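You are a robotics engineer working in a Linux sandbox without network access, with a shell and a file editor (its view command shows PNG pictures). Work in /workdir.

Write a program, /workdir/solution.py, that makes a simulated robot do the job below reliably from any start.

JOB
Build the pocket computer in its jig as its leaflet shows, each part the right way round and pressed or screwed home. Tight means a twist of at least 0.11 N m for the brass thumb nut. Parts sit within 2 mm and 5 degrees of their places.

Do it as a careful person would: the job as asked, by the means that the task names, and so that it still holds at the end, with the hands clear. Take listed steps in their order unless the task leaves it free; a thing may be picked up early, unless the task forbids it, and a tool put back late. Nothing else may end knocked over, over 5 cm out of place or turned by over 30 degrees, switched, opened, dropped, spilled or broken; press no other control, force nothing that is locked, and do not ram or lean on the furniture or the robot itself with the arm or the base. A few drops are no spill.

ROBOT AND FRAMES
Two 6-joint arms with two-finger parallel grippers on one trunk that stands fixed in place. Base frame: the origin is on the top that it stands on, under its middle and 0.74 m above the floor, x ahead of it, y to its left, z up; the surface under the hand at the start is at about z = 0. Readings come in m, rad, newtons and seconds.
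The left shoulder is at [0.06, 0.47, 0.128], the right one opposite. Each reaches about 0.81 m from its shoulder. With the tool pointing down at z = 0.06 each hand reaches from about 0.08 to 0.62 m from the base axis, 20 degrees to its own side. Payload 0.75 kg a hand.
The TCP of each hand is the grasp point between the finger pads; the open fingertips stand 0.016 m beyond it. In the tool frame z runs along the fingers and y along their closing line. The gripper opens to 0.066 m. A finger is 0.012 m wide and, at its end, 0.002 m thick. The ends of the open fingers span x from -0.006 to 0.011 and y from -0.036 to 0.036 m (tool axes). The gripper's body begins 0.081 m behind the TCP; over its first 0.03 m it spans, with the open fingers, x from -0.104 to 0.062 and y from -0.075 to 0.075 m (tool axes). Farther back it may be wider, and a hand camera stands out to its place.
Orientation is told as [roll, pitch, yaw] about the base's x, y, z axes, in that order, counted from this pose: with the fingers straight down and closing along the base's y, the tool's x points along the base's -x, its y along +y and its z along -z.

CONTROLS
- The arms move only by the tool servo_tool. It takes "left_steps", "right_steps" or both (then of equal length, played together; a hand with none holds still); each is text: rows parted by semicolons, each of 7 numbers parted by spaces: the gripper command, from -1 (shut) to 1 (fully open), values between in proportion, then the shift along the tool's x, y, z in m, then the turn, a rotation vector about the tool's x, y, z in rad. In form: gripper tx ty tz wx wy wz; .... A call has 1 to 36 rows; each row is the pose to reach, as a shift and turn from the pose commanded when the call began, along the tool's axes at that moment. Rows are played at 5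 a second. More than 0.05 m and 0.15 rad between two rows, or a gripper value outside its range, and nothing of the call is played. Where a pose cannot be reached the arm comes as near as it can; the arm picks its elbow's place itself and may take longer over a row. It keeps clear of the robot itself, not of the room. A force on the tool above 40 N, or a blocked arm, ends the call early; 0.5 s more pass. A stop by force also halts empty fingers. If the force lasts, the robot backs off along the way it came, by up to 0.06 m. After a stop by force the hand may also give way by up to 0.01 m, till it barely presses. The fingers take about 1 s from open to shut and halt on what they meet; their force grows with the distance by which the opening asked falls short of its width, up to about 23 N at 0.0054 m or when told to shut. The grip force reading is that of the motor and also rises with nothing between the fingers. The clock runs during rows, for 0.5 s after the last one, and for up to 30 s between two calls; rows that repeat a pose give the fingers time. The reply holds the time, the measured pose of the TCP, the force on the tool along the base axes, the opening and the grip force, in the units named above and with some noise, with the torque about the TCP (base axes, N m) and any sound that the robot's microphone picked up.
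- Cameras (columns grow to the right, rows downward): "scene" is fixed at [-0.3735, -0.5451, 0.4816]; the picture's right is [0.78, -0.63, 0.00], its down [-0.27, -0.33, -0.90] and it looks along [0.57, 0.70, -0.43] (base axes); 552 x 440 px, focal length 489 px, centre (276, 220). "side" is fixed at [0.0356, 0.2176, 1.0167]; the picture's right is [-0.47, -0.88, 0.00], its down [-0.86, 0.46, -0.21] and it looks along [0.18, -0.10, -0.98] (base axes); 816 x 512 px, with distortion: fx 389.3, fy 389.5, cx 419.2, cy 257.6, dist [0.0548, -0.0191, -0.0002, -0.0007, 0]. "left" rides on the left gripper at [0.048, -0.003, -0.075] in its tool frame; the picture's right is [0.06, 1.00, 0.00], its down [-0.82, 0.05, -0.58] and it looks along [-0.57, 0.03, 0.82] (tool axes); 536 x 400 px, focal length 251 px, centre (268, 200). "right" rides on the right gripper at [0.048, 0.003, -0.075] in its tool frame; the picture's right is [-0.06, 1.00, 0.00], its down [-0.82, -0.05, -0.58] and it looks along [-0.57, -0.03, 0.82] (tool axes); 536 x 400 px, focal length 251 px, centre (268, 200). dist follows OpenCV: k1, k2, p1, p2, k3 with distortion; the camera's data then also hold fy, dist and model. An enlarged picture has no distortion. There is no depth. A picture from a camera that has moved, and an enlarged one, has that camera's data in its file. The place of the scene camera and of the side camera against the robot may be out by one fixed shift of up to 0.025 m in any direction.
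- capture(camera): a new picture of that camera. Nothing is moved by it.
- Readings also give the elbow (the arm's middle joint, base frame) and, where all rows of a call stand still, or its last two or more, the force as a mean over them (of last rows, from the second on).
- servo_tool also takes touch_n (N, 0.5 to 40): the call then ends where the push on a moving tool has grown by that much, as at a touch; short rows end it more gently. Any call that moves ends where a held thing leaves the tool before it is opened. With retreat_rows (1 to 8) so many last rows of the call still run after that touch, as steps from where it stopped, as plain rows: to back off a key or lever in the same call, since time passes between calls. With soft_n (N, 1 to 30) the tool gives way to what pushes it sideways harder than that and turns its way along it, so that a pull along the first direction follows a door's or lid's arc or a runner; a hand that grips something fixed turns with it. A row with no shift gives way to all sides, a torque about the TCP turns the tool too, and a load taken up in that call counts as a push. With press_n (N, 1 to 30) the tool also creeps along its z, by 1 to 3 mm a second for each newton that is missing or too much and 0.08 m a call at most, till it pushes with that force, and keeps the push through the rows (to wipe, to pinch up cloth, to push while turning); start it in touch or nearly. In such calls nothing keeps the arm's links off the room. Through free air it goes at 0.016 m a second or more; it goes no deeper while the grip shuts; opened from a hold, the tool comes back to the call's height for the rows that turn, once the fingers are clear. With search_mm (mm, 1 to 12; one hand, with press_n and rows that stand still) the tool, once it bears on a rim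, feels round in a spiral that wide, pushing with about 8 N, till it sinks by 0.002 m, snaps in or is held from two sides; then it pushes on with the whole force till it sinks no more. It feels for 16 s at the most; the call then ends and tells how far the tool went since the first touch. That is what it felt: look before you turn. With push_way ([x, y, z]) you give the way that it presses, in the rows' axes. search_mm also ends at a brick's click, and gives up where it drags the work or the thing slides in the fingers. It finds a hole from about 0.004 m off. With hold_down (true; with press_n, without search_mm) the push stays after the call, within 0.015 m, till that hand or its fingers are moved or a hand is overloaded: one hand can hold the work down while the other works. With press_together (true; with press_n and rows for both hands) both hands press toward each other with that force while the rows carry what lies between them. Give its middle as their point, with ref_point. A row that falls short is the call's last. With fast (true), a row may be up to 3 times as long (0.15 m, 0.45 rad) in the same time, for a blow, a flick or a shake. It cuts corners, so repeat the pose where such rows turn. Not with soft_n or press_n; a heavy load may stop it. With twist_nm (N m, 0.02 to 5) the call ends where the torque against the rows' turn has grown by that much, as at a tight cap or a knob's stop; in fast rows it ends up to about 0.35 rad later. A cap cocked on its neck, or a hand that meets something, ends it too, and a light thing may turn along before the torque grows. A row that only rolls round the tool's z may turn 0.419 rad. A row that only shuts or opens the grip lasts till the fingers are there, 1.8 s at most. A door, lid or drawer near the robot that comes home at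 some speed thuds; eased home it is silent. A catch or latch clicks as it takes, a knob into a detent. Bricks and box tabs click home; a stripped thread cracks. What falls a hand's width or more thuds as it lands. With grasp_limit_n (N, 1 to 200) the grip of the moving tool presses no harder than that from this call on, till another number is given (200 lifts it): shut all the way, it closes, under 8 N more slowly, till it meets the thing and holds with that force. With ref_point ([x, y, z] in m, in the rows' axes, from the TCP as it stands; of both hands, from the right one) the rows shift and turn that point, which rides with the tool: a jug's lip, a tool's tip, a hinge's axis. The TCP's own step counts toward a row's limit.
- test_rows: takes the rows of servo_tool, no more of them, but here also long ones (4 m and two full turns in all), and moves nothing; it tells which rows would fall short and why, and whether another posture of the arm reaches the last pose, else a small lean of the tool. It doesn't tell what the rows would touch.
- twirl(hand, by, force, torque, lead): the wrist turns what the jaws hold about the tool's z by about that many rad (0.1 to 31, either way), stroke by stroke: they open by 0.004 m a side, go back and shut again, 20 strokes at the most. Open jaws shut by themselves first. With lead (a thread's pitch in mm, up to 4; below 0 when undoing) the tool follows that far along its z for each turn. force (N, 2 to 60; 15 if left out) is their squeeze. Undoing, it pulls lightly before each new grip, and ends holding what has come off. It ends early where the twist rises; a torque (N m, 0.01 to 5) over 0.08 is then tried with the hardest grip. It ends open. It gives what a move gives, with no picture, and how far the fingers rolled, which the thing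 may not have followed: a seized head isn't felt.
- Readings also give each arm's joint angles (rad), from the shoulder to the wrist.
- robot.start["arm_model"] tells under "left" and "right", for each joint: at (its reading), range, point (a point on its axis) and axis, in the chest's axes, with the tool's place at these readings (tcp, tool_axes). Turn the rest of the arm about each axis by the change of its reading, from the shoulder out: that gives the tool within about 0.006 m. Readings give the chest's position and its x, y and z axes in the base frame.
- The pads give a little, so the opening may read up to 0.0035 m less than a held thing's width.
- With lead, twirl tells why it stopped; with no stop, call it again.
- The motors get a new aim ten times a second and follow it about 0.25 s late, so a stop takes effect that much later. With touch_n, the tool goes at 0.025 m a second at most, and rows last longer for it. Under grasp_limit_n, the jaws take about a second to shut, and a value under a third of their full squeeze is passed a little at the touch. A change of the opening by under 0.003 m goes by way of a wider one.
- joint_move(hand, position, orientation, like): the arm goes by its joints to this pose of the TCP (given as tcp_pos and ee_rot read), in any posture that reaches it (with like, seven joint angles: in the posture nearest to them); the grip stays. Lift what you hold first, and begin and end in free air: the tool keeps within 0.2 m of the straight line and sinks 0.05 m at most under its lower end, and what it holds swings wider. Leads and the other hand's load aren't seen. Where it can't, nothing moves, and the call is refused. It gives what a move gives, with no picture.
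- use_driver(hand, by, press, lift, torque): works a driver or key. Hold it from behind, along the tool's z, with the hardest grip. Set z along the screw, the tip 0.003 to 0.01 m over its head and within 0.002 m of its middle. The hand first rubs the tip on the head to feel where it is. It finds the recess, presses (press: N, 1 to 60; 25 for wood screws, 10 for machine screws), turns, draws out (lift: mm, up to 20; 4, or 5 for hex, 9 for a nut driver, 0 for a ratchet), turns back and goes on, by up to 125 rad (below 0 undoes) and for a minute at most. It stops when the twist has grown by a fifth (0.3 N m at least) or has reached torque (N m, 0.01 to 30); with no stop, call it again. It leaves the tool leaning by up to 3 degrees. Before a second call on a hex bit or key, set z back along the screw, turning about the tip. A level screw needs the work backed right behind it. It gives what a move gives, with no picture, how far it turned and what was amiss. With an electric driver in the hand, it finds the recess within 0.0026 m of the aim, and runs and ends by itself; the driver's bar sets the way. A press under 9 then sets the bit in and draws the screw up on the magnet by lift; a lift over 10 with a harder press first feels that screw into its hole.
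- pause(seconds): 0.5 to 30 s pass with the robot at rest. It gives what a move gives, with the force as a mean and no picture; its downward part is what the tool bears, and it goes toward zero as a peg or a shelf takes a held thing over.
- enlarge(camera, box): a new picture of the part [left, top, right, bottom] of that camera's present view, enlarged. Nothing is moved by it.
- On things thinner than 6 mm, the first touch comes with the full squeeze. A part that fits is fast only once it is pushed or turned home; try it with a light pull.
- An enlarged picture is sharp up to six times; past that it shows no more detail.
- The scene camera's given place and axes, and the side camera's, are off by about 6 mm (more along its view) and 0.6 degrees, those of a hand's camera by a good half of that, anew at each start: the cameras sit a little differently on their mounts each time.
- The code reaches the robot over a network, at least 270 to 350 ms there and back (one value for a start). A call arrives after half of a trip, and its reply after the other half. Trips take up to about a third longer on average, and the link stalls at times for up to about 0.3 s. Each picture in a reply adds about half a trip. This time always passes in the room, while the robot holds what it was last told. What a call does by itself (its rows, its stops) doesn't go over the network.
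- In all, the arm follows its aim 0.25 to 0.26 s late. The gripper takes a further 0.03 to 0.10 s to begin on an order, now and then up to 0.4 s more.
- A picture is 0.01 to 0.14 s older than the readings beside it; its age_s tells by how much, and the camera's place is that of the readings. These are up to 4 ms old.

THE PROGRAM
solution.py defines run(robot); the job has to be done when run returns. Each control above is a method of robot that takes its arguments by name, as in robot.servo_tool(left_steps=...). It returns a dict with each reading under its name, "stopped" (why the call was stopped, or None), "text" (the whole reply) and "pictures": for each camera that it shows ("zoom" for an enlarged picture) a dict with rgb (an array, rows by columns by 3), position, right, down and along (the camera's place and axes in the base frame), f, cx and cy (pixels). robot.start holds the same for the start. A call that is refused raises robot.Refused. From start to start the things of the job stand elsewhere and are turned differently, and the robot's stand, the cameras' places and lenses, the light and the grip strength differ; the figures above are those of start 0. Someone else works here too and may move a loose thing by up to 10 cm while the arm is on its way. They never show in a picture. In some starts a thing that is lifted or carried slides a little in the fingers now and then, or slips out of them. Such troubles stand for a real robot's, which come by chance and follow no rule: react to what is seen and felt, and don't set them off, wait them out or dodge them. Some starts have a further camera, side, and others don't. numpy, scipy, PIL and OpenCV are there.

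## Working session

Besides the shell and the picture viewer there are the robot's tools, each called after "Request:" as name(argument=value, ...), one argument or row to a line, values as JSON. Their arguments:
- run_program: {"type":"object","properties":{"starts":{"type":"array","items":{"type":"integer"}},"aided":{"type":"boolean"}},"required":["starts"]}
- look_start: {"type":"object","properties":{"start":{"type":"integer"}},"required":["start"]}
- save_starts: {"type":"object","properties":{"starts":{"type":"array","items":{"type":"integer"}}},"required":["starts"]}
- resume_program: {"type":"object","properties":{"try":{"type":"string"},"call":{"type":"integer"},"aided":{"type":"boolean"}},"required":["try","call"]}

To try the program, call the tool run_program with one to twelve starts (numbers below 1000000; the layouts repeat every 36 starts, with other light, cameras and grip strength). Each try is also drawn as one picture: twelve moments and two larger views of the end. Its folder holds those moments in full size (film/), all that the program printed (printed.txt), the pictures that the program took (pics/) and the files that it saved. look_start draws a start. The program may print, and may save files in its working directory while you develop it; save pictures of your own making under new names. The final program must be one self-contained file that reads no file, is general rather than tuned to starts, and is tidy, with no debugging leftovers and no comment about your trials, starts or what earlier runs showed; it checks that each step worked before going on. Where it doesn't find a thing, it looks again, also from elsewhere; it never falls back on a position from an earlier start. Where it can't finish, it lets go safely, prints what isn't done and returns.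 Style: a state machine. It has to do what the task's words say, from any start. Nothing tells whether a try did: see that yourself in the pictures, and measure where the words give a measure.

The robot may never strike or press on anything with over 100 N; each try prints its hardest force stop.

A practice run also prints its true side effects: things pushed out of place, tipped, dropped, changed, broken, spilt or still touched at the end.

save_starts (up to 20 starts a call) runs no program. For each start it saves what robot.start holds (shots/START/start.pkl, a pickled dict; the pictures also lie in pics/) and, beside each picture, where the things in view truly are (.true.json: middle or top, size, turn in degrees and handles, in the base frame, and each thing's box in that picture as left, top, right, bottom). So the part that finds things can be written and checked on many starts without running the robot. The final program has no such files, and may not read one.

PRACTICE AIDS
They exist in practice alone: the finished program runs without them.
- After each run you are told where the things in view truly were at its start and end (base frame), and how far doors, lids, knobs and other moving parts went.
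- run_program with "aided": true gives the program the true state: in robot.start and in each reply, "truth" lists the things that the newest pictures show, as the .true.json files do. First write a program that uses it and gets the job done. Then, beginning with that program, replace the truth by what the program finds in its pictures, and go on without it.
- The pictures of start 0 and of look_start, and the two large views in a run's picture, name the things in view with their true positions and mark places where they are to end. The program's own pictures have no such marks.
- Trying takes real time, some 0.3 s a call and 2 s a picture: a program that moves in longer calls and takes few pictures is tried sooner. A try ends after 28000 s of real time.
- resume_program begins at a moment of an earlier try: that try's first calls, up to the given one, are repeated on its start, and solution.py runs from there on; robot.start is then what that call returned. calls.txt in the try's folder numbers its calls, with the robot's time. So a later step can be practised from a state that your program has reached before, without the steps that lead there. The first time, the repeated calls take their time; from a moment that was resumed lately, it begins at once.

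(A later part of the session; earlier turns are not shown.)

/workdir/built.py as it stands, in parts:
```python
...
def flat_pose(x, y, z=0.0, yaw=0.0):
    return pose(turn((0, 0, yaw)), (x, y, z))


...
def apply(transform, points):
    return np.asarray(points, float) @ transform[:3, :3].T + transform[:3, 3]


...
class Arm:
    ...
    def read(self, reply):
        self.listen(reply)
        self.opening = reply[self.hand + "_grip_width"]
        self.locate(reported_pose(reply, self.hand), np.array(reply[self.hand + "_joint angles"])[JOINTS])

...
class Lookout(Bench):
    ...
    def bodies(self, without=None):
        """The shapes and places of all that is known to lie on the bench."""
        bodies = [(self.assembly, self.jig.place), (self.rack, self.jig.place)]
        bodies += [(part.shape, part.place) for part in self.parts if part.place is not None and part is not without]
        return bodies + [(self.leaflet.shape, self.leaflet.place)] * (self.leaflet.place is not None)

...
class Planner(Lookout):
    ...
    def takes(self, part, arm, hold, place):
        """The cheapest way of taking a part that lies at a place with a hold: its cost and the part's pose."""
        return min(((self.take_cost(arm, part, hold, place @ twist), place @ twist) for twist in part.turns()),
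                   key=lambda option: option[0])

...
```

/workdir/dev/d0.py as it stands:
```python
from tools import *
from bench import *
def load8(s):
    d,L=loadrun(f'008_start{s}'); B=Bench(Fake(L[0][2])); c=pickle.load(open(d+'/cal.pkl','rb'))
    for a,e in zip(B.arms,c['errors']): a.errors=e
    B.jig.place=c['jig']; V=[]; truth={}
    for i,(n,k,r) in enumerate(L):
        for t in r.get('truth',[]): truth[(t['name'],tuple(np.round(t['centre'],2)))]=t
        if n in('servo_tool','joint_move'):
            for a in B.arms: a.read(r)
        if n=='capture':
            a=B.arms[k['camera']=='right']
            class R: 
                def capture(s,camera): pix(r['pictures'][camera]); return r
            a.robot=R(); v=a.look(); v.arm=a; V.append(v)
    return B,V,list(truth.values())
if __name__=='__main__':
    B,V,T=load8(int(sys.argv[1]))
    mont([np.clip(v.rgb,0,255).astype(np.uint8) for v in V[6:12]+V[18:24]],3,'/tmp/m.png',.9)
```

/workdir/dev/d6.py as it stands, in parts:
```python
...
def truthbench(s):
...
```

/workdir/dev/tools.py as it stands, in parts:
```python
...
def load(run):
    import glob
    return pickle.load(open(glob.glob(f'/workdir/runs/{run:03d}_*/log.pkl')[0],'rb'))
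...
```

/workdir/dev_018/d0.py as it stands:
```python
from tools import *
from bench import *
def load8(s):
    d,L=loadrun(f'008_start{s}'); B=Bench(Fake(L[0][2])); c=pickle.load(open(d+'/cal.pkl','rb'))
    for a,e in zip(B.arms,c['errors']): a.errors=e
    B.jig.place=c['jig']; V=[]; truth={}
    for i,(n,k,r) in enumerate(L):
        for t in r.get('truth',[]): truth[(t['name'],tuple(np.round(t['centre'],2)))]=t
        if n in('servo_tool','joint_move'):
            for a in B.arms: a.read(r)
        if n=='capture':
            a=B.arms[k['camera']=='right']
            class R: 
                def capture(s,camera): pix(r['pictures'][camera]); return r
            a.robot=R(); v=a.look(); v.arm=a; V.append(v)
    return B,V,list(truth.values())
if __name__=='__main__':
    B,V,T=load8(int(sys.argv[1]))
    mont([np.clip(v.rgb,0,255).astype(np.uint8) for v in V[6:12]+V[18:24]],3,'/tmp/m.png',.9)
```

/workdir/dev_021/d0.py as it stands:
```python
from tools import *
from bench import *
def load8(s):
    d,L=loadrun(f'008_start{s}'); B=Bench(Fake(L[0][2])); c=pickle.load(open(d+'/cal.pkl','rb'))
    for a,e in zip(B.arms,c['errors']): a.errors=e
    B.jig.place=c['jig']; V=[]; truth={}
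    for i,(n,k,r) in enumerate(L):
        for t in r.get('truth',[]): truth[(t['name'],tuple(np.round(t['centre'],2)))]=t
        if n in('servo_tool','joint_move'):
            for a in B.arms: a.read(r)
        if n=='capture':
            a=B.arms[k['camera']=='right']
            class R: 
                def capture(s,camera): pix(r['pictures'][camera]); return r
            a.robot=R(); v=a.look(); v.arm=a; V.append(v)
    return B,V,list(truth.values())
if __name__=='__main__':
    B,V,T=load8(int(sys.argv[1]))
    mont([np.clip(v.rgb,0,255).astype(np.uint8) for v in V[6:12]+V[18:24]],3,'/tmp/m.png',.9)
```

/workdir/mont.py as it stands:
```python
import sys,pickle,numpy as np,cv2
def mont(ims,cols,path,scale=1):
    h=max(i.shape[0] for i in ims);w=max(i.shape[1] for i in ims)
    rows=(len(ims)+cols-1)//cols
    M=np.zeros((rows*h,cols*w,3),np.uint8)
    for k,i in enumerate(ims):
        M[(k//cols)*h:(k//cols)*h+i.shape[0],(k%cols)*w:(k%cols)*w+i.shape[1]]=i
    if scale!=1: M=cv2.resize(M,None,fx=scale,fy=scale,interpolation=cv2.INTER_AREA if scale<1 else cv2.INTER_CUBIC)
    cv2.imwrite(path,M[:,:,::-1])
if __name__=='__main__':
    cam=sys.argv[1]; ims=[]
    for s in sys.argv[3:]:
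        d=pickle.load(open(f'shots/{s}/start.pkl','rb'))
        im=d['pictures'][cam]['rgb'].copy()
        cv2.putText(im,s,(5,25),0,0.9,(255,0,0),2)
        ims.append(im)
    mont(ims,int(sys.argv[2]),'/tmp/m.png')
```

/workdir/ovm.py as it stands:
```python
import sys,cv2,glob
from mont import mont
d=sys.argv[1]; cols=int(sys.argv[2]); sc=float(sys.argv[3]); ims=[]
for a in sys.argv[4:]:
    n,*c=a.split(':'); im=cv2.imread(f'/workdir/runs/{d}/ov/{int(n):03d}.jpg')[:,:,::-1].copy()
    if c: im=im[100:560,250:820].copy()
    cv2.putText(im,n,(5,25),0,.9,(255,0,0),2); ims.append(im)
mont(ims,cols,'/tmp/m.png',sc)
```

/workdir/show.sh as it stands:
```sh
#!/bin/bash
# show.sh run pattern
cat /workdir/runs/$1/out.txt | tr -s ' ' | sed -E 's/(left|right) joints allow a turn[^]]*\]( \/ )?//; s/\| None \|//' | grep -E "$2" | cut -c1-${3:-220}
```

```bash
cd /workdir; cat dev/models.py; python - <<'E'
import glob,re
# moves by someone: last seen place vs truth at the recovery
for f in sorted(glob.glob('/workdir/runs/02[1-9]_*/out.txt')):
    L=open(f).read().split('\n'); src=None
    for i,l in enumerate(L):
        m=re.match(r'#\d+ plan \w+ \S+ \S+ \w+ \[(.*?)\]',l)
        if m: src=[float(x) for x in m.group(1).split()]
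        if 'is not where it was' in l:
            t=[x for x in L[i:i+4] if ' truth ' in x]
            print(f.split('/')[-2],l.split()[0],l[l.index('the '):].strip()[:24],src,t[0][t[0].index('[('):][:150] if t else '')
E
```

```text
from solids import *

# ---------------------------------------------------------------------------- the kit
# Shapes are in mm with z = 0 at their foot. Seen as on the leaflet, x points right and y away.

SIDES = (-1, 1)
QUADRANTS = ((1, 1), (-1, 1), (-1, -1), (1, -1))
STUDS = (-62, 48)


def jig_shape():
    solids = [box(0, 0, 176, 154, 0, 5, "jig", 5)]
    for a in SIDES:
        solids += [box(99 * a, 0, 22, 24, 0, 3.8, "jig"), disc(100 * a, 0, 8.6, 3.8, 6.4, "metal", plain=True)]
    for a, b in QUADRANTS:
        solids += [box(78.6 * a, 59.6 * b, 6, 22, 5, 7.9, "jig"), box(67.6 * a, 67.6 * b, 16, 6, 5, 7.9, "jig")]
    return Shape(solids)


def rack_shape():
    """The cell rack, in the jig's frame."""
    solids = [box(0, 130, 150, 34, 0, 4, "jig", 3), box(0, 130, 196, 24, 0, 3.8, "jig")]
    solids += [box(x * a, 130 + 10 * b, 4, 2, 4, 8, "jig") for x in (22, 58) for a, b in QUADRANTS]
    return Shape(solids + [disc(87 * a, 130, 8.6, 3.8, 6.4, "metal") for a in SIDES])


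def shell_shape():
    """The back shell as it lies in the jig."""
    solids = [box(0, 0, 150, 128, 5, 8.9, "green", 2.5), box(0, -33, 116, 25, 8.9, 10.9, "black")]
    solids += [box(x, -33, 11.2, 14.4, 10.9, 11, "red") for x in (-8.5, 47.5)]
    for a in SIDES:
        solids += [disc(50 * a, 48, 8, 8.9, 12.9, "green"), disc(50 * a, 12, 8, 8.9, 12.9, "green"),
                   disc(50 * a, 48, 3.6, 12.9, 20, "jig", plain=True)]
    for a, b in QUADRANTS:
        solids += [box(x * a, -33 + 11.15 * b, 5.8, 2.8, 10.9, 20.3, "black") for x in (10, 46)]
    for x in (-56, 0, 56):
        solids += [box(x, -33, 5, 13, 10.9, 23, "black", plain=True), box(x, -33, 1.9, 12.3, 23, 26.1, "metal")]
    for x in STUDS:
        solids += [disc(x, 0, 6, 8.9, 25, "green", plain=True), disc(x, 0, 5.1, 25, 39, "metal"),
                   Solid([(x + a, b, 39) for a, b in circle(5.1)], [(x + a, b, 41) for a, b in circle(3.1)], "metal")]
    return Shape(solids)


def board_shape():
    solids = [box(0, 0, 112, 50, 0, 2, "blue", 2), box(0, -22.5, 24, 5, 2, 9.1, "cream"),
              box(-53, -3, 4.1, 24.1, 2, 2.1, "orange")]
    for x, length in ((-28, 13.7), (0, 15.6), (28, 13.7)):
        solids += [box(x, 20.7, length, 9, 8.8, 9.1, "metal"), box(x, 20.7, length, 9, 2, 8.8, "grille", plain=True)]
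    for a in SIDES:
        solids += [box(-28, -3 + 8.33 * a, 40.7, 2.05, 2, 4.7, "cream"), disc(50 * a, 18, 7.4, 2, 2.05, "brass"),
                   box(-28 + 19.33 * a, -3, 2.05, 14.6, 2, 4.7, "cream")]
    outer, inner = circle(21.2)[::2] + (30, -3), circle(17)[::2] + (30, -3)
    return Shape(solids + [prism([outer[k - 1], outer[k], inner[k], inner[k - 1]], 2, 5.5, "black") for k in range(16)])


def processor_shape():
    return Shape([box(0, 0, 44, 30, 3, 4.8, "pcb", 1.5), box(0, 0, 36, 14, 0, 3, "black", plain=True),
                  box(0, 0, 24, 24, 4.8, 7, "pcb", plain=True), box(0, 0, 23.3, 23.3, 7, 7.8, "metal"),
                  box(-20, 0, 4.2, 24.1, 4.8, 4.9, "orange")])


def sink_shape():
    return Shape([box(0, 0, 28, 28, 0, 4, "copper")]
                 + [box(6.25 * a, 6.25 * b, 3, 3, 4, 10, "copper") for a in range(-2, 3) for b in range(-2, 3)])


def speaker_shape():
    return Shape([disc(0, 0, 28, 5, 12, "black"), disc(0, 0, 24, 12, 12.02, "grille"), disc(0, 0, 16, 0, 5, "black")])


def cell_shape():
    return Shape([rod(-24.5, 15.2, 9, 18, "purple"), rod(15.2, 24, 9, 18, "red")])


def frame_shape():
    solids = [box(0, 0, 140.4, 16, 17.5, 23, "black"), box(68, 0, 12, 12.2, 23, 23.1, "orange")]
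    for a in SIDES:
        solids += [box(0, 61.6 * a, 150, 4.8, 0, 23, "black"), box(72.6 * a, 0, 4.8, 118.4, 0, 23, "black")]
    return Shape(solids + [disc(x, 0, 5.9, 23, 23.05, "glass") for x in STUDS])


def nut_shape():
    return Shape([disc(0, 0, 14.9, 2, 11, "brass"), disc(0, 0, 10, 0, 2, "brass", plain=True),
                  disc(0, 0, 5.65, 11, 11.02, "bore")])


def screen_shape():
    return Shape([box(0, 0, 149.5, 55.4, 4, 11, "green", 2.5), box(0, 0, 138, 44, 0, 4, "black", plain=True),
                  box(0, 2, 123.3, 41.8, 11, 11.8, "glass"), box(57.2, -23.6, 10.5, 3.4, 11, 11.1, "orange")])


def keyboard_shape():
    solids = [box(0, 0, 149.5, 55.4, 4, 10.9, "green", 2.5), box(0, 0, 138, 44, 0, 4, "black", plain=True)]
    for row in range(4):
        for column in range(12):
            if (row, column) != (0, 6):
                extra = 11 * ((row, column) == (0, 5))
                x, y = (column - 5.5) * 11 + extra / 2, (row - 1.5) * 11.5
                rings = [[(x + a * (size + extra) / 2, y + b * size / 2, z) for a, b in QUADRANTS]
                         for size, z in ((9, 10.9), (8.07, 13))]
                solids.append(Solid(*rings, "orange" if (row, column) == (3, 0) else "cream"))
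    return Shape(solids)


def leaflet_shape():
    """The leaning leaflet; its foot runs along x."""
    return Shape([Solid(*[[(210 * a, y + 2 * b + 2, z) for a, b in QUADRANTS] for y, z in ((0, 0), (153, 265))],
                        "paper")])


def foot_shape():
    """The plate on which an arm stands; flat parts fit under it."""
    return Shape([disc(0, 0, 210, 6, 20, "black")])


def finger_shape(opening):
    """Both fingers in the tool's frame."""
    solids = []
    for side in SIDES:
        def section(x0, x1, y0, y1, z):
            return [(x, side * (opening / MM / 2 + y), z) for x, y in ((x0, y0), (x1, y0), (x1, y1), (x0, y1))]
        middle = section(-11.1, 14.0, 2.6, 14.6, -12)
        solids += [Solid(section(-1.3, 8.7, -0.1, 1.65, 16), middle, "finger"),
                   Solid(middle, section(-28, 23, 7, 37, -60), "finger", plain=True),
                   Solid(section(0, 27, 5, 36, -36), section(-20, 30, 7, 40, -70), "finger", plain=True)]
    return Shape(solids)
021_start12 #59 the main board is not wh [83.45, -225.65, -2.22] [('in board', [0.073, -0.143, 0.005], [0.0, 0.009], -177.0, 0)] 
021_start15 #57 the main board is not wh [76.45, -278.23, -2.47] [('in board', [0.076, -0.198, 0.005], [0.0, 0.009], -115.0, 0)] 
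021_start23 #57 the main board is not wh [121.72, -187.16, -0.8] [('in board', [0.209, -0.238, 0.005], [0.0, 0.009], -21.0, 0)] 
021_start25 #524 the brass thumb nut is n [166.87, -173.12, 2.42] [('humb nut', [0.245, 0.062, 0.037], [0.032, 0.043], -160.0, 0), ('humb nut', [0.167, -0.168, 0.007], [-0.003, 0.017], 6.0, 90)] 
021_start25 #536 the brass thumb nut is n [167.47, -170.6, -0.02] [('humb nut', [0.245, 0.062, 0.037], [0.032, 0.043], -160.0, 0), ('humb nut', [0.167, -0.168, 0.007], [-0.003, 0.017], 6.0, 90)] 
021_start25 #548 the brass thumb nut is n [167.41, -170.95, -0.03] [('humb nut', [0.245, 0.062, 0.037], [0.032, 0.043], -160.0, 0), ('humb nut', [0.167, -0.168, 0.007], [-0.003, 0.017], 6.0, 90)] 
021_start25 #564 the brass thumb nut is n [168.03, -168.82, -0.04] [('humb nut', [0.245, 0.062, 0.037], [0.032, 0.043], -160.0, 0), ('humb nut', [0.167, -0.168, 0.007], [-0.003, 0.017], 6.0, 90)] 
021_start25 #576 the brass thumb nut is n [167.81, -171.1, -0.03] [('humb nut', [0.245, 0.062, 0.037], [0.032, 0.043], -160.0, 0), ('humb nut', [0.167, -0.168, 0.007], [-0.003, 0.017], 6.0, 90)] 
021_start25 #639 the brass thumb nut is n [240.15, -459.8, 0.42] [('humb nut', [0.245, 0.062, 0.037], [0.032, 0.043], -160.0, 0), ('humb nut', [0.167, -0.168, 0.007], [-0.003, 0.017], 6.0, 90)] 
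021_start25 #676 the brass thumb nut is n [167.84, -171.74, 1.2] 
023_start27 #446 the brass thumb nut is n [103.28, -58.53, 2.25] [('humb nut', [0.245, 0.062, 0.037], [0.032, 0.043], -114.0, 0), ('humb nut', [0.124, -0.054, 0.006], [0.0, 0.011], -33.0, 0)] 
023_start27 #613 the screen unit is not w [399.01, 255.53, 2.18] [('een unit', [0.41, 0.274, 0.006], [0.0, 0.012], 48.0, 0)] 
023_start28 #58 the main board is not wh [189.77, -226.87, -1.6] [('in board', [0.101, -0.208, 0.005], [0.0, 0.009], -16.0, 0)] 
023_start32 #58 the main board is not wh [99.22, -152.79, -0.87] [('in board', [0.153, -0.232, 0.005], [0.0, 0.009], -65.0, 0)] 
023_start34 #282 the lithium cell is not  [221.84, -160.73, -2.35] [('ium cell', [0.211, 0.078, 0.021], [0.011, 0.031], -90.0, 2), ('ium cell', [0.305, -0.114, 0.009], [-0.003, 0.021], -13.0, 150)] 
023_start35 #57 the main board is not wh [-11.52, -268.74, -2.47] [('in board', [0.075, -0.219, 0.005], [0.0, 0.009], -179.0, 0)] 
025_start25 #118 the copper heat sink is  [137.84, -320.78, -0.53] [('eat sink', [0.199, -0.245, 0.005], [0.0, 0.01], 103.0, 0)] 
025_start32 #367 the lithium cell is not  [460.34, 84.15, -0.99] [('ium cell', [0.459, 0.085, 0.009], [-0.001, 0.02], 101.0, 78), ('ium cell', [0.212, 0.028, 0.021], [0.008, 0.033], -90.0, 22)] 
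025_start33 #126 the copper heat sink is  [359.08, -188.82, -0.15] [('eat sink', [0.411, -0.226, 0.005], [0.0, 0.01], -121.0, 0)] 
025_start34 #110 the processor module is  [115.2, -235.5, -1.07] [('r module', [0.064, -0.213, 0.004], [0.0, 0.008], -41.0, 0)] 
026_start44 #55 the main board is not wh [232.54, -207.33, -1.93] [('in board', [0.186, -0.273, 0.005], [0.0, 0.009], -75.0, 0)] 
026_start6 #549 the brass thumb nut is n [52.66, -177.37, 0.11] [('humb nut', [0.244, 0.062, 0.037], [0.032, 0.043], 169.0, 0), ('humb nut', [0.098, -0.235, 0.006], [0.0, 0.011], 16.0, 0)] 
028_start1029 #351 the copper heat sink is  [281.68, 76.35, 4.99] [('eat sink', [0.275, 0.075, 0.014], [0.004, 0.024], -128.0, 16)] 
028_start1029 #365 the copper heat sink is  [281.17, 75.67, 7.38] [('eat sink', [0.275, 0.075, 0.014], [0.004, 0.024], -128.0, 16)] 
028_start2033 #697 the screen unit is not w [387.31, 209.56, -1.06] [('een unit', [0.424, 0.293, 0.006], [0.0, 0.012], -93.0, 0)] 
028_start2036 #500 the brass thumb nut is n [228.99, -303.29, -0.01] [('humb nut', [0.175, -0.222, 0.006], [0.0, 0.011], -79.0, 0), ('humb nut', [0.245, 0.062, 0.037], [0.032, 0.043], -167.0, 0)] 
029_start1029 #97 the main board is not wh [65.28, -270.41, 1.95] [('in board', [0.086, -0.364, 0.005], [0.0, 0.009], 160.0, 0)] 
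029_start3034 #281 the lithium cell is not  [126.45, 73.72, 0.48] [('ium cell', [0.212, 0.028, 0.021], [0.007, 0.035], -90.0, 46), ('ium cell', [0.153, 0.124, 0.009], [-0.003, 0.021], -126.0, 66)] 
029_start3051 #56 the main board is not wh [356.99, -186.53, -1.49] [('in board', [0.424, -0.178, 0.005], [0.0, 0.009], 89.0, 0)] 
029_start3051 #557 the brass thumb nut is n [103.3, -61.04, 0.14] [('humb nut', [0.245, 0.062, 0.037], [0.032, 0.043], -112.0, 0), ('humb nut', [0.123, -0.056, 0.006], [0.0, 0.011], -31.0, 0)] 
029_start3051 #791 the screen unit is not w [401.62, 257.25, -1.09] [('een unit', [0.41, 0.274, 0.006], [0.0, 0.012], 48.0, 0)] 
```

```bash
cd /workdir/dev; cat > mc.py <<'E'
from d6 import *
import collections
rng=np.random.default_rng(int(sys.argv[1])); out=[]
def poly(shape,place): return cv2.convexHull((apply(place,shape.corners)[:,:2]*1000).astype(np.float32))
for s in map(int,sys.argv[2:]):
    B=truthbench(s)
    if not B.known: continue
    for p in B.parts:
        if p.place is None: continue
        home=p.place; n=0
        for k in range(200):
            if n>=(16 if 'board'==p.name[-5:] and 'main' in p.name else 4): break
            a,d=rng.uniform(0,6.283),rng.uniform(.05,.1); p.place=flat_pose(d*math.cos(a),d*math.sin(a))@home
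            mine=poly(p.shape,p.place)
            if any(cv2.intersectConvexConvex(mine,poly(sh,pl))[0]>0 for sh,pl in B.bodies(p)): continue
            if norm(p.place[:2,3])<.05+p.pattern.radius or min(norm(p.place[:2,3]-a.chain.points[0,:2]) for a in B.arms)<.07: continue
            n+=1; best=math.inf
            for h in sorted(p.holds,key=lambda h:h.cost)+p.spares:
                for arm in B.arms:
                    if norm(p.place[:2,3]-arm.chain.points[0,:2])<.72: best=min(best,B.takes(p,arm,h,p.place)[0]+.3*h.cost)
                if best<3: break
            out.append((s,p.name,p.place,best))
        p.place=home
pickle.dump(out,open(f'/tmp/mc{sys.argv[1]}.pkl','wb'))
E
(python mc.py 0 $(seq 0 2 35) & python mc.py 1 $(seq 1 2 35); wait); cat > mc2.py <<'E'
from d6 import *
import collections
R=pickle.load(open('/tmp/mc0.pkl','rb'))+pickle.load(open('/tmp/mc1.pkl','rb')); D=collections.defaultdict(list)
for r in R: D[r[1]].append(r)
for k,v in D.items():
    c=np.array([r[3] for r in v]); print(k,len(c),'inf %.1f%%'%(100*np.mean(c==np.inf)),'>7: %.1f%%'%(100*np.mean((c>7)&(c<np.inf))),[(r[0],*np.round(r[2][:2,3],2).tolist(),round(min(norm(r[2][:2,3]-(.06,y)) for y in(-.47,.47)),3)) for r in v if r[3]==np.inf][:14])
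E
python mc2.py
```

```text
main board 448 inf 2.7% >7: 0.7% [(21, 0.12, -0.35, np.float64(0.132)), (21, 0.11, -0.36, np.float64(0.115)), (21, 0.13, -0.33, np.float64(0.151)), (21, 0.12, -0.38, np.float64(0.11)), (21, 0.11, -0.36, np.float64(0.123)), (21, 0.05, -0.36, np.float64(0.115)), (27, 0.44, -0.22, np.float64(0.46)), (27, 0.45, -0.22, np.float64(0.462)), (35, 0.08, -0.31, np.float64(0.159)), (35, 0.08, -0.31, np.float64(0.159)), (35, 0.04, -0.34, np.float64(0.135)), (35, 0.07, -0.33, np.float64(0.14))]
processor module 112 inf 1.8% >7: 1.8% [(4, 0.11, -0.38, np.float64(0.101)), (28, 0.37, -0.33, np.float64(0.338))]
copper heat sink 112 inf 0.0% >7: 0.0% []
round speaker 112 inf 3.6% >7: 0.9% [(18, 0.15, -0.44, np.float64(0.097)), (20, 0.1, -0.38, np.float64(0.101)), (27, 0.12, -0.4, np.float64(0.094)), (27, 0.11, -0.38, np.float64(0.104))]
lithium cell 224 inf 0.4% >7: 0.0% [(28, 0.13, 0.41, np.float64(0.095))]
middle frame 112 inf 2.7% >7: 0.0% [(18, 0.08, 0.32, np.float64(0.152)), (34, 0.15, 0.35, np.float64(0.15)), (29, 0.1, 0.37, np.float64(0.112))]
brass thumb nut 224 inf 0.9% >7: 0.4% [(2, 0.13, -0.39, np.float64(0.103)), (3, 0.11, -0.39, np.float64(0.097))]
screen unit 112 inf 0.9% >7: 0.9% [(29, 0.54, 0.32, np.float64(0.5))]
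keyboard unit 112 inf 0.9% >7: 0.9% [(31, 0.43, -0.01, np.float64(0.588))]
```

```bash
cd /workdir; ./show.sh 029_start3051 'discover|not where|plan |follow (brass|screen)' 150 | grep -E 'nut|screen|#5[45]|#7[89]' | head -30; ./show.sh 029_start3081 'STATE State.(NEXT|REC)|SETBACK|INSPECT [a-z]|HEARD' 150 | tail -60 | head -32
```

```text
#52 discover screen unit [0.94 s0.99 n121 l0.89 v1.00 f1.0] [401.62 257.25 -1.09] o002
#52 discover brass thumb nut [0.95 s1.00 n15 l0.90 v1.00 f1.0] [ 185.68 -195.91 -0.12] o010
#52 discover brass thumb nut [0.93 s1.00 n19 l0.87 v1.00 f1.0] [103.3 -61.04 0.14] o011
#379 follow brass thumb nut [0.90 s0.83 n36 l0.97 v1.00 f1.0] [-0.94 -0.4 -0.04 0.01 -0.06 -0. ] o176
#381 follow brass thumb nut [0.84 s0.71 n52 l0.98 v1.00 f1.0] [-0.28 0.31 -0.05 0.15 0.12 -0. ] o177
#389 follow brass thumb nut [0.76 s0.59 n58 l0.99 v1.00 f1.0] [-0.06 0.18 -0.01 -0.01 0.01 -0. ] o178
#552 plan left 0 0.00 False [103.3 -61.04 0.14] [246.52 -50.09 31.9 ] 
#557 follow brass thumb nut [0.00 s0.00 n40 l0.09 v1.00 f1.0] [ 0.02 -0.08 -0. -0. -0. -0. ] o216
#557 SETBACK the brass thumb nut is not where it was 
#564 discover brass thumb nut [0.90 s0.92 n26 l0.88 v1.00 f1.0] [124.71 -57.31 -0.72] o217
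#570 follow brass thumb nut [0.91 s0.87 n38 l0.96 v1.00 f1.0] [-0.16 -2.3 -0.04 -0.02 0.02 0. ] o220
#572 follow brass thumb nut [0.81 s0.67 n52 l0.97 v1.00 f1.0] [ 0.15 -0.1 -0.1 0.01 -0.52 0. ] o221
#578 follow brass thumb nut [0.65 s0.43 n60 l0.98 v1.00 f1.0] [ 0.19 -0.16 -0.04 -0. -0.03 -0. ] o222
#584 follow brass thumb nut [0.64 s0.42 n60 l0.98 v1.00 f1.0] [ 0.03 0.12 -0.03 -0.01 -0.02 -0. ] o223
#590 follow brass thumb nut [0.68 s0.48 n61 l0.98 v1.00 f1.0] [ 0.06 -0.2 -0.03 0.01 -0.03 0. ] o224
#784 plan left 0 0.00 False [401.62 257.25 -1.09] [282.24 -2.63 27.9 ] 
#789 follow screen unit [0.68 s0.74 n287 l0.78 v0.85 f0.0] [ 5.05 5.32 0.62 0.15 -0.18 2.31] o265
#791 follow screen unit [0.50 s0.88 n343 l0.80 v0.67 f-1.0] [ 0.42 0.11 1.43 -0.56 0.22 0.09] o266
#791 SETBACK the screen unit is not where it was 
#797 discover screen unit [0.97 s1.00 n292 l0.95 v1.00 f1.0] [408.96 272.77 1.31] o267
#797 plan left 0 0.00 False [408.96 272.77 1.31] [282.25 -2.57 27.9 ] 
#801 follow screen unit [0.92 s0.92 n264 l0.91 v0.78 f1.0] [ 0.93 0.51 0.88 -0.07 -0.1 -0.13] o270
#803 follow screen unit [0.96 s0.99 n344 l0.93 v0.68 f1.0] [ 0.3 -0.04 1.55 -0.53 0.41 0.07] o271
#805 follow screen unit [0.92 s0.92 n382 l0.92 v0.63 f1.0] [ 0.12 -0.03 1.75 0.03 -0.02 -0.02] o272
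#807 follow screen unit [0.94 s0.95 n379 l0.93 v0.62 f1.0] [-0.12 0.19 1.55 -0.03 -0.1 0.05] o273
#809 follow screen unit [0.93 s0.94 n390 l0.92 v0.61 f1.0] [ 0.08 -0.05 1.51 -0. 0.1 -0.03] o274
#822 discover screen unit [0.82 s0.73 n295 l0.92 v1.00 f1.0] [331.8 60.43 16.35] o277
#826 follow screen unit [0.89 s0.82 n282 l0.96 v0.57 f1.0] [ 0.8 0.26 -0.67 -0.18 0.39 -0.1 ] o280
#828 follow screen unit [0.85 s0.76 n332 l0.96 v0.52 f1.0] [ 0.15 0.01 0.43 -0.4 0.18 0.07] o281
#830 follow screen unit [0.85 s0.75 n364 l0.96 v0.51 f1.0] [ 0.21 -0.06 0.17 -0.08 -0.02 -0.02] o282
#128 INSPECT main board [0.87 s0.98 n372 l0.78 v0.92 f1.0] [-0.32 0.11 -0.19 -0.07 -0.28 0.01] 0 o036
#128 STATE State.NEXT_PART main board 
#186 HEARD snap 
#190 STATE State.INSPECT processor module 
#191 INSPECT processor module [0.93 s0.95 n92 l0.92 v1.00 f1.0] [-0.06 0.07 -0.17 0.25 -0.45 0. ] 0 o069
#191 STATE State.NEXT_PART processor module 
#245 SETBACK the catch of the copper heat sink does not shut 
#245 STATE State.RECOVER copper heat sink 
#260 HEARD pop 
#263 HEARD snap, pop 
#263 SETBACK stopped in row 12 (left hand): the force on the tool passed its limit at 40 N (the readings are from after the stop); the commanded pose 
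#263 STATE State.RECOVER copper heat sink 
#266 HEARD pop 
#281 HEARD snap 
#284 HEARD pop 
#284 SETBACK the left arm fell short of a pose 
#284 STATE State.RECOVER copper heat sink 
#304 HEARD snap 
#374 STATE State.INSPECT copper heat sink 
#375 INSPECT copper heat sink [0.70 s0.54 n166 l0.91 v1.00 f1.0] [ 0.23 -0.14 0.74 0.09 -0. -0.45] 2 o132
#375 STATE State.NEXT_PART copper heat sink 
#417 STATE State.INSPECT round speaker 
#418 INSPECT round speaker [0.92 s0.90 n94 l0.94 v1.00 f1.0] [ 0.19 0.58 0.46 0.1 -0.02 -0. ] 0 o153
#418 STATE State.NEXT_PART round speaker 
#464 HEARD snap 
#468 STATE State.INSPECT lithium cell 
#469 INSPECT lithium cell [0.93 s0.89 n64 l0.96 v1.00 f1.0] [ 0.03 -0.21 0.4 0. 0.06 -0.08] 0 o180
#469 STATE State.NEXT_PART lithium cell 
#506 HEARD snap 
#510 STATE State.INSPECT lithium cell 
#511 INSPECT lithium cell [0.92 s0.87 n68 l0.98 v0.99 f1.0] [-0.42 -0.17 0.47 0. 0.31 -0.09] 0 o199
#511 STATE State.NEXT_PART lithium cell 
```

```bash
cd /workdir; ./show.sh 029_start3051 'discover' 150 | head -12; python ovm.py 029_start3051 2 0.5 2 11 216 265
```

```text
#52 discover middle frame [0.95 s0.96 n357 l0.95 v1.00 f1.0] [213.59 223.9 -1. ] o001
#52 discover screen unit [0.94 s0.99 n121 l0.89 v1.00 f1.0] [401.62 257.25 -1.09] o002
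#52 discover keyboard unit [0.97 s0.98 n158 l0.95 v0.98 f1.0] [ 373.22 -344.83 -0.25] o003
#52 discover main board [0.82 s0.96 n75 l0.71 v1.00 f1.0] [ 356.99 -186.53 -1.49] o004
#52 discover processor module [0.93 s1.00 n40 l0.87 v1.00 f1.0] [ 84.82 -174.19 -0.67] o005
#52 discover lithium cell [0.98 s1.00 n38 l0.96 v1.00 f1.0] [ 276.19 -164.51 -1.23] o006
#52 discover lithium cell [0.89 s0.96 n23 l0.83 v0.98 f1.0] [413.39 -89.8 0.71] o007
#52 discover copper heat sink [0.86 s0.78 n27 l0.96 v1.00 f1.0] [ 187.26 -255.61 -0.01] o008
#52 discover round speaker [0.99 s1.00 n22 l0.99 v1.00 f1.0] [ 210.35 -368.04 -0.57] o009
#52 discover brass thumb nut [0.95 s1.00 n15 l0.90 v1.00 f1.0] [ 185.68 -195.91 -0.12] o010
#52 discover brass thumb nut [0.93 s1.00 n19 l0.87 v1.00 f1.0] [103.3 -61.04 0.14] o011
#62 discover main board [0.86 s0.97 n173 l0.75 v1.00 f1.0] [ 426.24 -179.82 -1.18] o015
```

View /tmp/m.png

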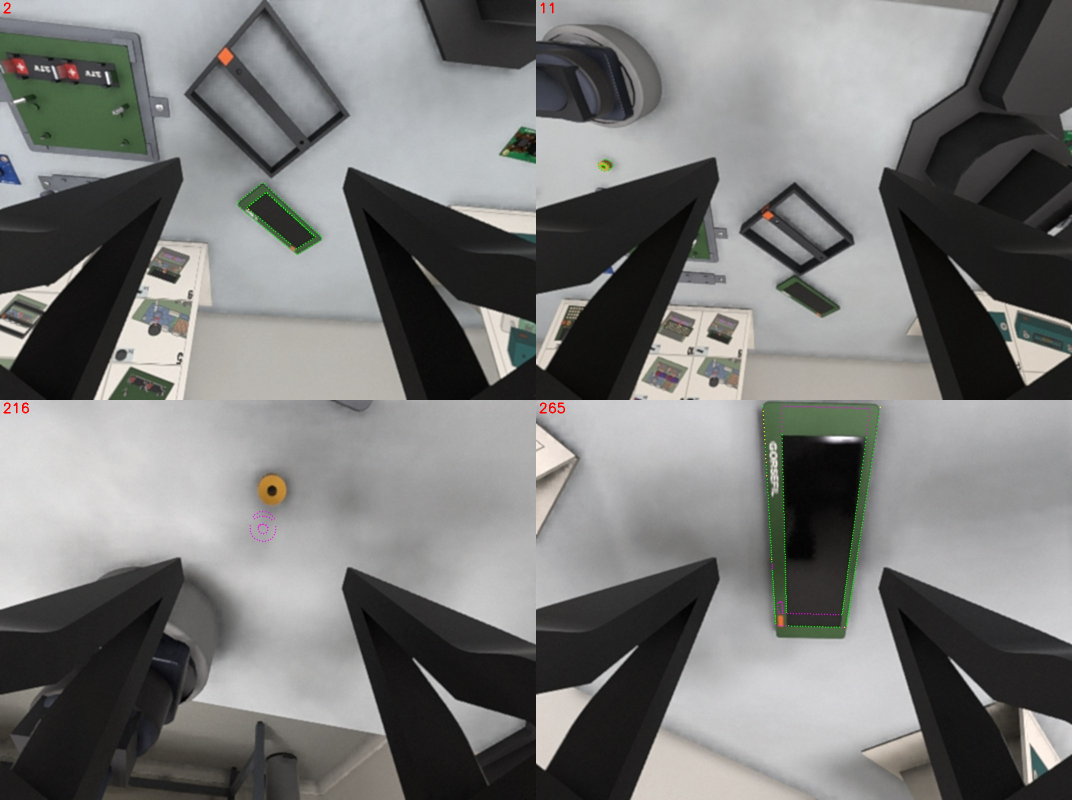

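```bash
cd /workdir; ls; wc -l dev/*.py | tail -50; cat resume.txt 2>/dev/null
```

```text
__pycache__
build.py
built.py
dev
dev_014
dev_018
dev_021
dev_027
ds
final_027.py
mont.py
ovm.py
pics
pm2.py
runs
shots
show.sh
solution.py
start0
tab.py
    20 dev/l3.py
    14 dev/l4.py
    14 dev/l5.py
     7 dev/lg.py
    27 dev/m1.py
    20 dev/m2.py
    24 dev/mc.py
     6 dev/mc2.py
   126 dev/models.py
     7 dev/n1.py
    38 dev/n2.py
     4 dev/n3.py
    17 dev/n4.py
    24 dev/n5.py
    10 dev/p1.py
    12 dev/p2.py
    99 dev/parts.py
   172 dev/planner.py
    19 dev/plot.py
    36 dev/pm.py
    39 dev/rec.py
    18 dev/s1.py
    18 dev/s2.py
     6 dev/s3.py
    14 dev/s4.py
    14 dev/s5.py
     7 dev/s6.py
   174 dev/seeing.py
    32 dev/sol_exp2.py
    14 dev/sol_log.py
    40 dev/sol_screwexp.py
   118 dev/solids.py
    13 dev/t1.py
    19 dev/t2.py
    22 dev/t3.py
    10 dev/t4.py
    63 dev/tools.py
     7 dev/tr.py
   173 dev/vision.py
    23 dev/z1.py
    17 dev/z10.py
    14 dev/z2.py
    15 dev/z3.py
    25 dev/z4.py
    48 dev/z5.py
    11 dev/z6.py
    44 dev/z7.py
    10 dev/z8.py
    18 dev/z9.py
  3688 total
```

```bash
cd /workdir; cat dev/job.py
```

```text
from enum import Enum, auto

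from handling import *

# ---------------------------------------------------------------------------- the job

SETBACKS_ALLOWED = 9        # for each part


class State(Enum):
    CALIBRATE = auto()
    SURVEY = auto()
    NEXT_PART = auto()
    FIND = auto()
    PLAN = auto()
    TAKE = auto()
    RELAY = auto()
    INSERT = auto()
    SCREW = auto()
    PRESS = auto()
    INSPECT = auto()
    RECOVER = auto()
    GIVE_UP = auto()
    FINISH = auto()
    DONE = auto()


class Job(Handler):
    """The state machine. Each state is a method that gives the next state or raises a Setback."""

    def __init__(self, robot):
        super().__init__(robot)
        self.views, self.surveys, self.setbacks, self.trouble = [], 0, 0, None

    def run(self, state=State.CALIBRATE):
        while state is not State.DONE:
            note("STATE", state, self.part and self.part.name)
            try:
                state = getattr(self, "on_" + state.name.lower())()
            except Exception as setback:        # whatever went wrong, the hand must not be left in the work
                note("SETBACK", setback, "" if isinstance(setback, Setback) else __import__("traceback").format_exc())
                self.setbacks, self.trouble = self.setbacks + 1, self.trouble if state is State.GIVE_UP else setback
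                if state is State.FINISH:
                    state = State.DONE
                elif state is State.GIVE_UP:
                    state = State.FINISH
                else:
                    state = State.RECOVER if self.setbacks <= SETBACKS_ALLOWED else State.GIVE_UP
        missing = [part.name for part in self.parts if part.built_in is None]
        print(f"Not done: {', '.join(missing)} ({self.trouble})." if missing else "All parts are built in.")
        for doubt in self.doubts:
            print(f"Not sure: {doubt}.")

    def on_calibrate(self):
        for arm in self.arms:
            self.arm = arm
            self.learn_arm(arm)
            self.views += self.survey(arm)
        self.find_leaflet(self.views)
        self.jig_surveyed = self.jig.place
        self.take_stock()
        return State.NEXT_PART

    def on_survey(self):
        self.surveys += 1
        self.views = [view for arm in self.arms for view in self.survey(arm, self.surveys)]
        self.take_stock()
        if self.part.place is None:
            raise Setback(f"the {self.part.name} was not found")
        return State.PLAN

    def take_stock(self):
        """Finds all loose parts in the survey's pictures, the large ones first."""
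        loose = [part for part in self.parts if part.built_in is None]
        for part in loose:
            part.place = None
        for part in sorted(loose, key=lambda part: -part.pattern.radius):
            self.discover(part, self.views)

    def on_next_part(self):
        self.part, self.setbacks = next((part for part in self.parts if part.built_in is None), None), 0
        if self.part is None:
            return State.FINISH
        for arm in self.arms:
            arm.catches = 0
        return State.SURVEY if self.part.place is None else State.PLAN

    def on_find(self):
        """Looks for the part round where it was last known, from two heights."""
        part, last = self.part, self.part.place
        if last is None:
            return State.SURVEY
        part.place = None
        arms = sorted(self.arms, key=lambda arm: norm(last[:2, 3] - arm.chain.points[0, :2]))
        for arm, distance, yaw in ((arms[0], 0.22, 0), (arms[0], 0.33, 0), (arms[1], 0.26, 60 * DEG)):
            self.arm = arm
            view = self.look_at(arm, last[:3, 3] * (1, 1, 0), distance, yaw)
            if view is None:
                continue
            fallen_first = norm(last[:2, 3] - self.jig.place[:2, 3]) < 0.12
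            searches = [lambda: self.discover(part, [view]), lambda: self.discover_fallen(part, view, last)]
            if any(search() for search in (searches[::-1] if fallen_first else searches)):
                return State.PLAN
        part.not_at.append(last[:2, 3])
        return State.SURVEY

    def on_plan(self):
        self.jig.place = self.jig_surveyed
        self.move = self.plan(self.part, self.views)
        if self.move.relay:
            self.arm = self.move.arm
            view = self.look_at(self.arm, self.move.target[:3, 3], 0.3)
            self.move = self.plan(self.part, self.views if view is None else [view])
        self.arm = self.move.arm
        note("plan", self.arm.hand, self.move.hold.tilt, self.move.cost, self.move.relay, self.move.source[:3, 3] / MM, self.move.target[:3, 3] / MM)
        if not self.move.relay:
            self.rehearse()
            if self.on_stud(self.part):
                return State.SCREW
        return State.TAKE

    def on_take(self):
        self.approach()
        self.grip()
        return State.RELAY if self.move.relay else State.INSERT

    def on_relay(self):
        if self.move.hold.lifts:
            self.set_down(self.move.target)
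        else:
            self.drag_to(self.move.target)
        self.setbacks += 0.5
        return State.PLAN if self.setbacks <= SETBACKS_ALLOWED else State.GIVE_UP

    def on_insert(self):
        self.insert()
        self.let_go()
        return State.PLAN if self.part.fastening == THREAD else State.PRESS

    def on_screw(self):
        self.screw()
        return State.PRESS

    def on_press(self):
        """Presses on the part if its catch has not shut, and on the parts in reach if one was heard to open."""
        part = self.part
        if part.fastening == SNAP and not self.arm.clicked and not self.press_home(part):
            raise Setback(f"the catch of the {part.name} does not shut")
        placed = [other for other in self.built() + [part] if other.presses]
        suspects = sorted((other for other in placed if not any(lid.covers(other) for lid in placed)),
                          key=lambda other: (norm(other.seat[:2, 3] - part.seat[:2, 3]), other.seat[2, 3]))
        for suspect in suspects + suspects[:1]:
            if self.open_catches() > 0:
                self.press_home(suspect)
        if self.open_catches() > 0:
            self.doubts.append(f"a catch was heard to open while the {part.name} went in, and not to shut again")
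        return State.INSPECT

    def on_inspect(self):
        self.inspect()
        return State.NEXT_PART

    def on_recover(self):
        if isinstance(self.trouble, Blocked) and self.move is not None:
            self.move.hold.cost += 10
        self.empty_hand()
        if self.jig_surveyed is None:
            return State.CALIBRATE
        self.jig.place = self.jig_surveyed
        return State.FIND

    def empty_hand(self):
        """Puts down what the hand still holds, and takes the hand out of the work."""
        arm = self.arm
        arm.order(arm.robot.pause, seconds=0.5)
        if self.in_hand is not None and self.holding() and not arm.clicked and not self.entered(self.held_place()):
            spots = self.free_spots(self.part, self.views, arm, arm)
            spot = next((spot for _, spot in spots if self.take_cost(arm, self.part, self.move.hold, spot) < 1), None)
            if spot is not None:
                self.set_down(spot)
                return
            self.lower(arm.tool() @ flat_pose(0, 0, arm.tip()[2]))
        if self.in_hand is not None:
            self.part.place, self.in_hand = self.held_place(), None
        arm.set_opening(arm.opening + 0.007)
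        self.withdraw()

    def on_give_up(self):
        self.empty_hand()
        return State.FINISH

    def on_finish(self):
        for arm in self.arms:
            if arm.tool()[1, 3] * arm.side < 0.34:
                self.park(arm)
        return State.DONE


def run(robot):
    Job(robot).run()
```

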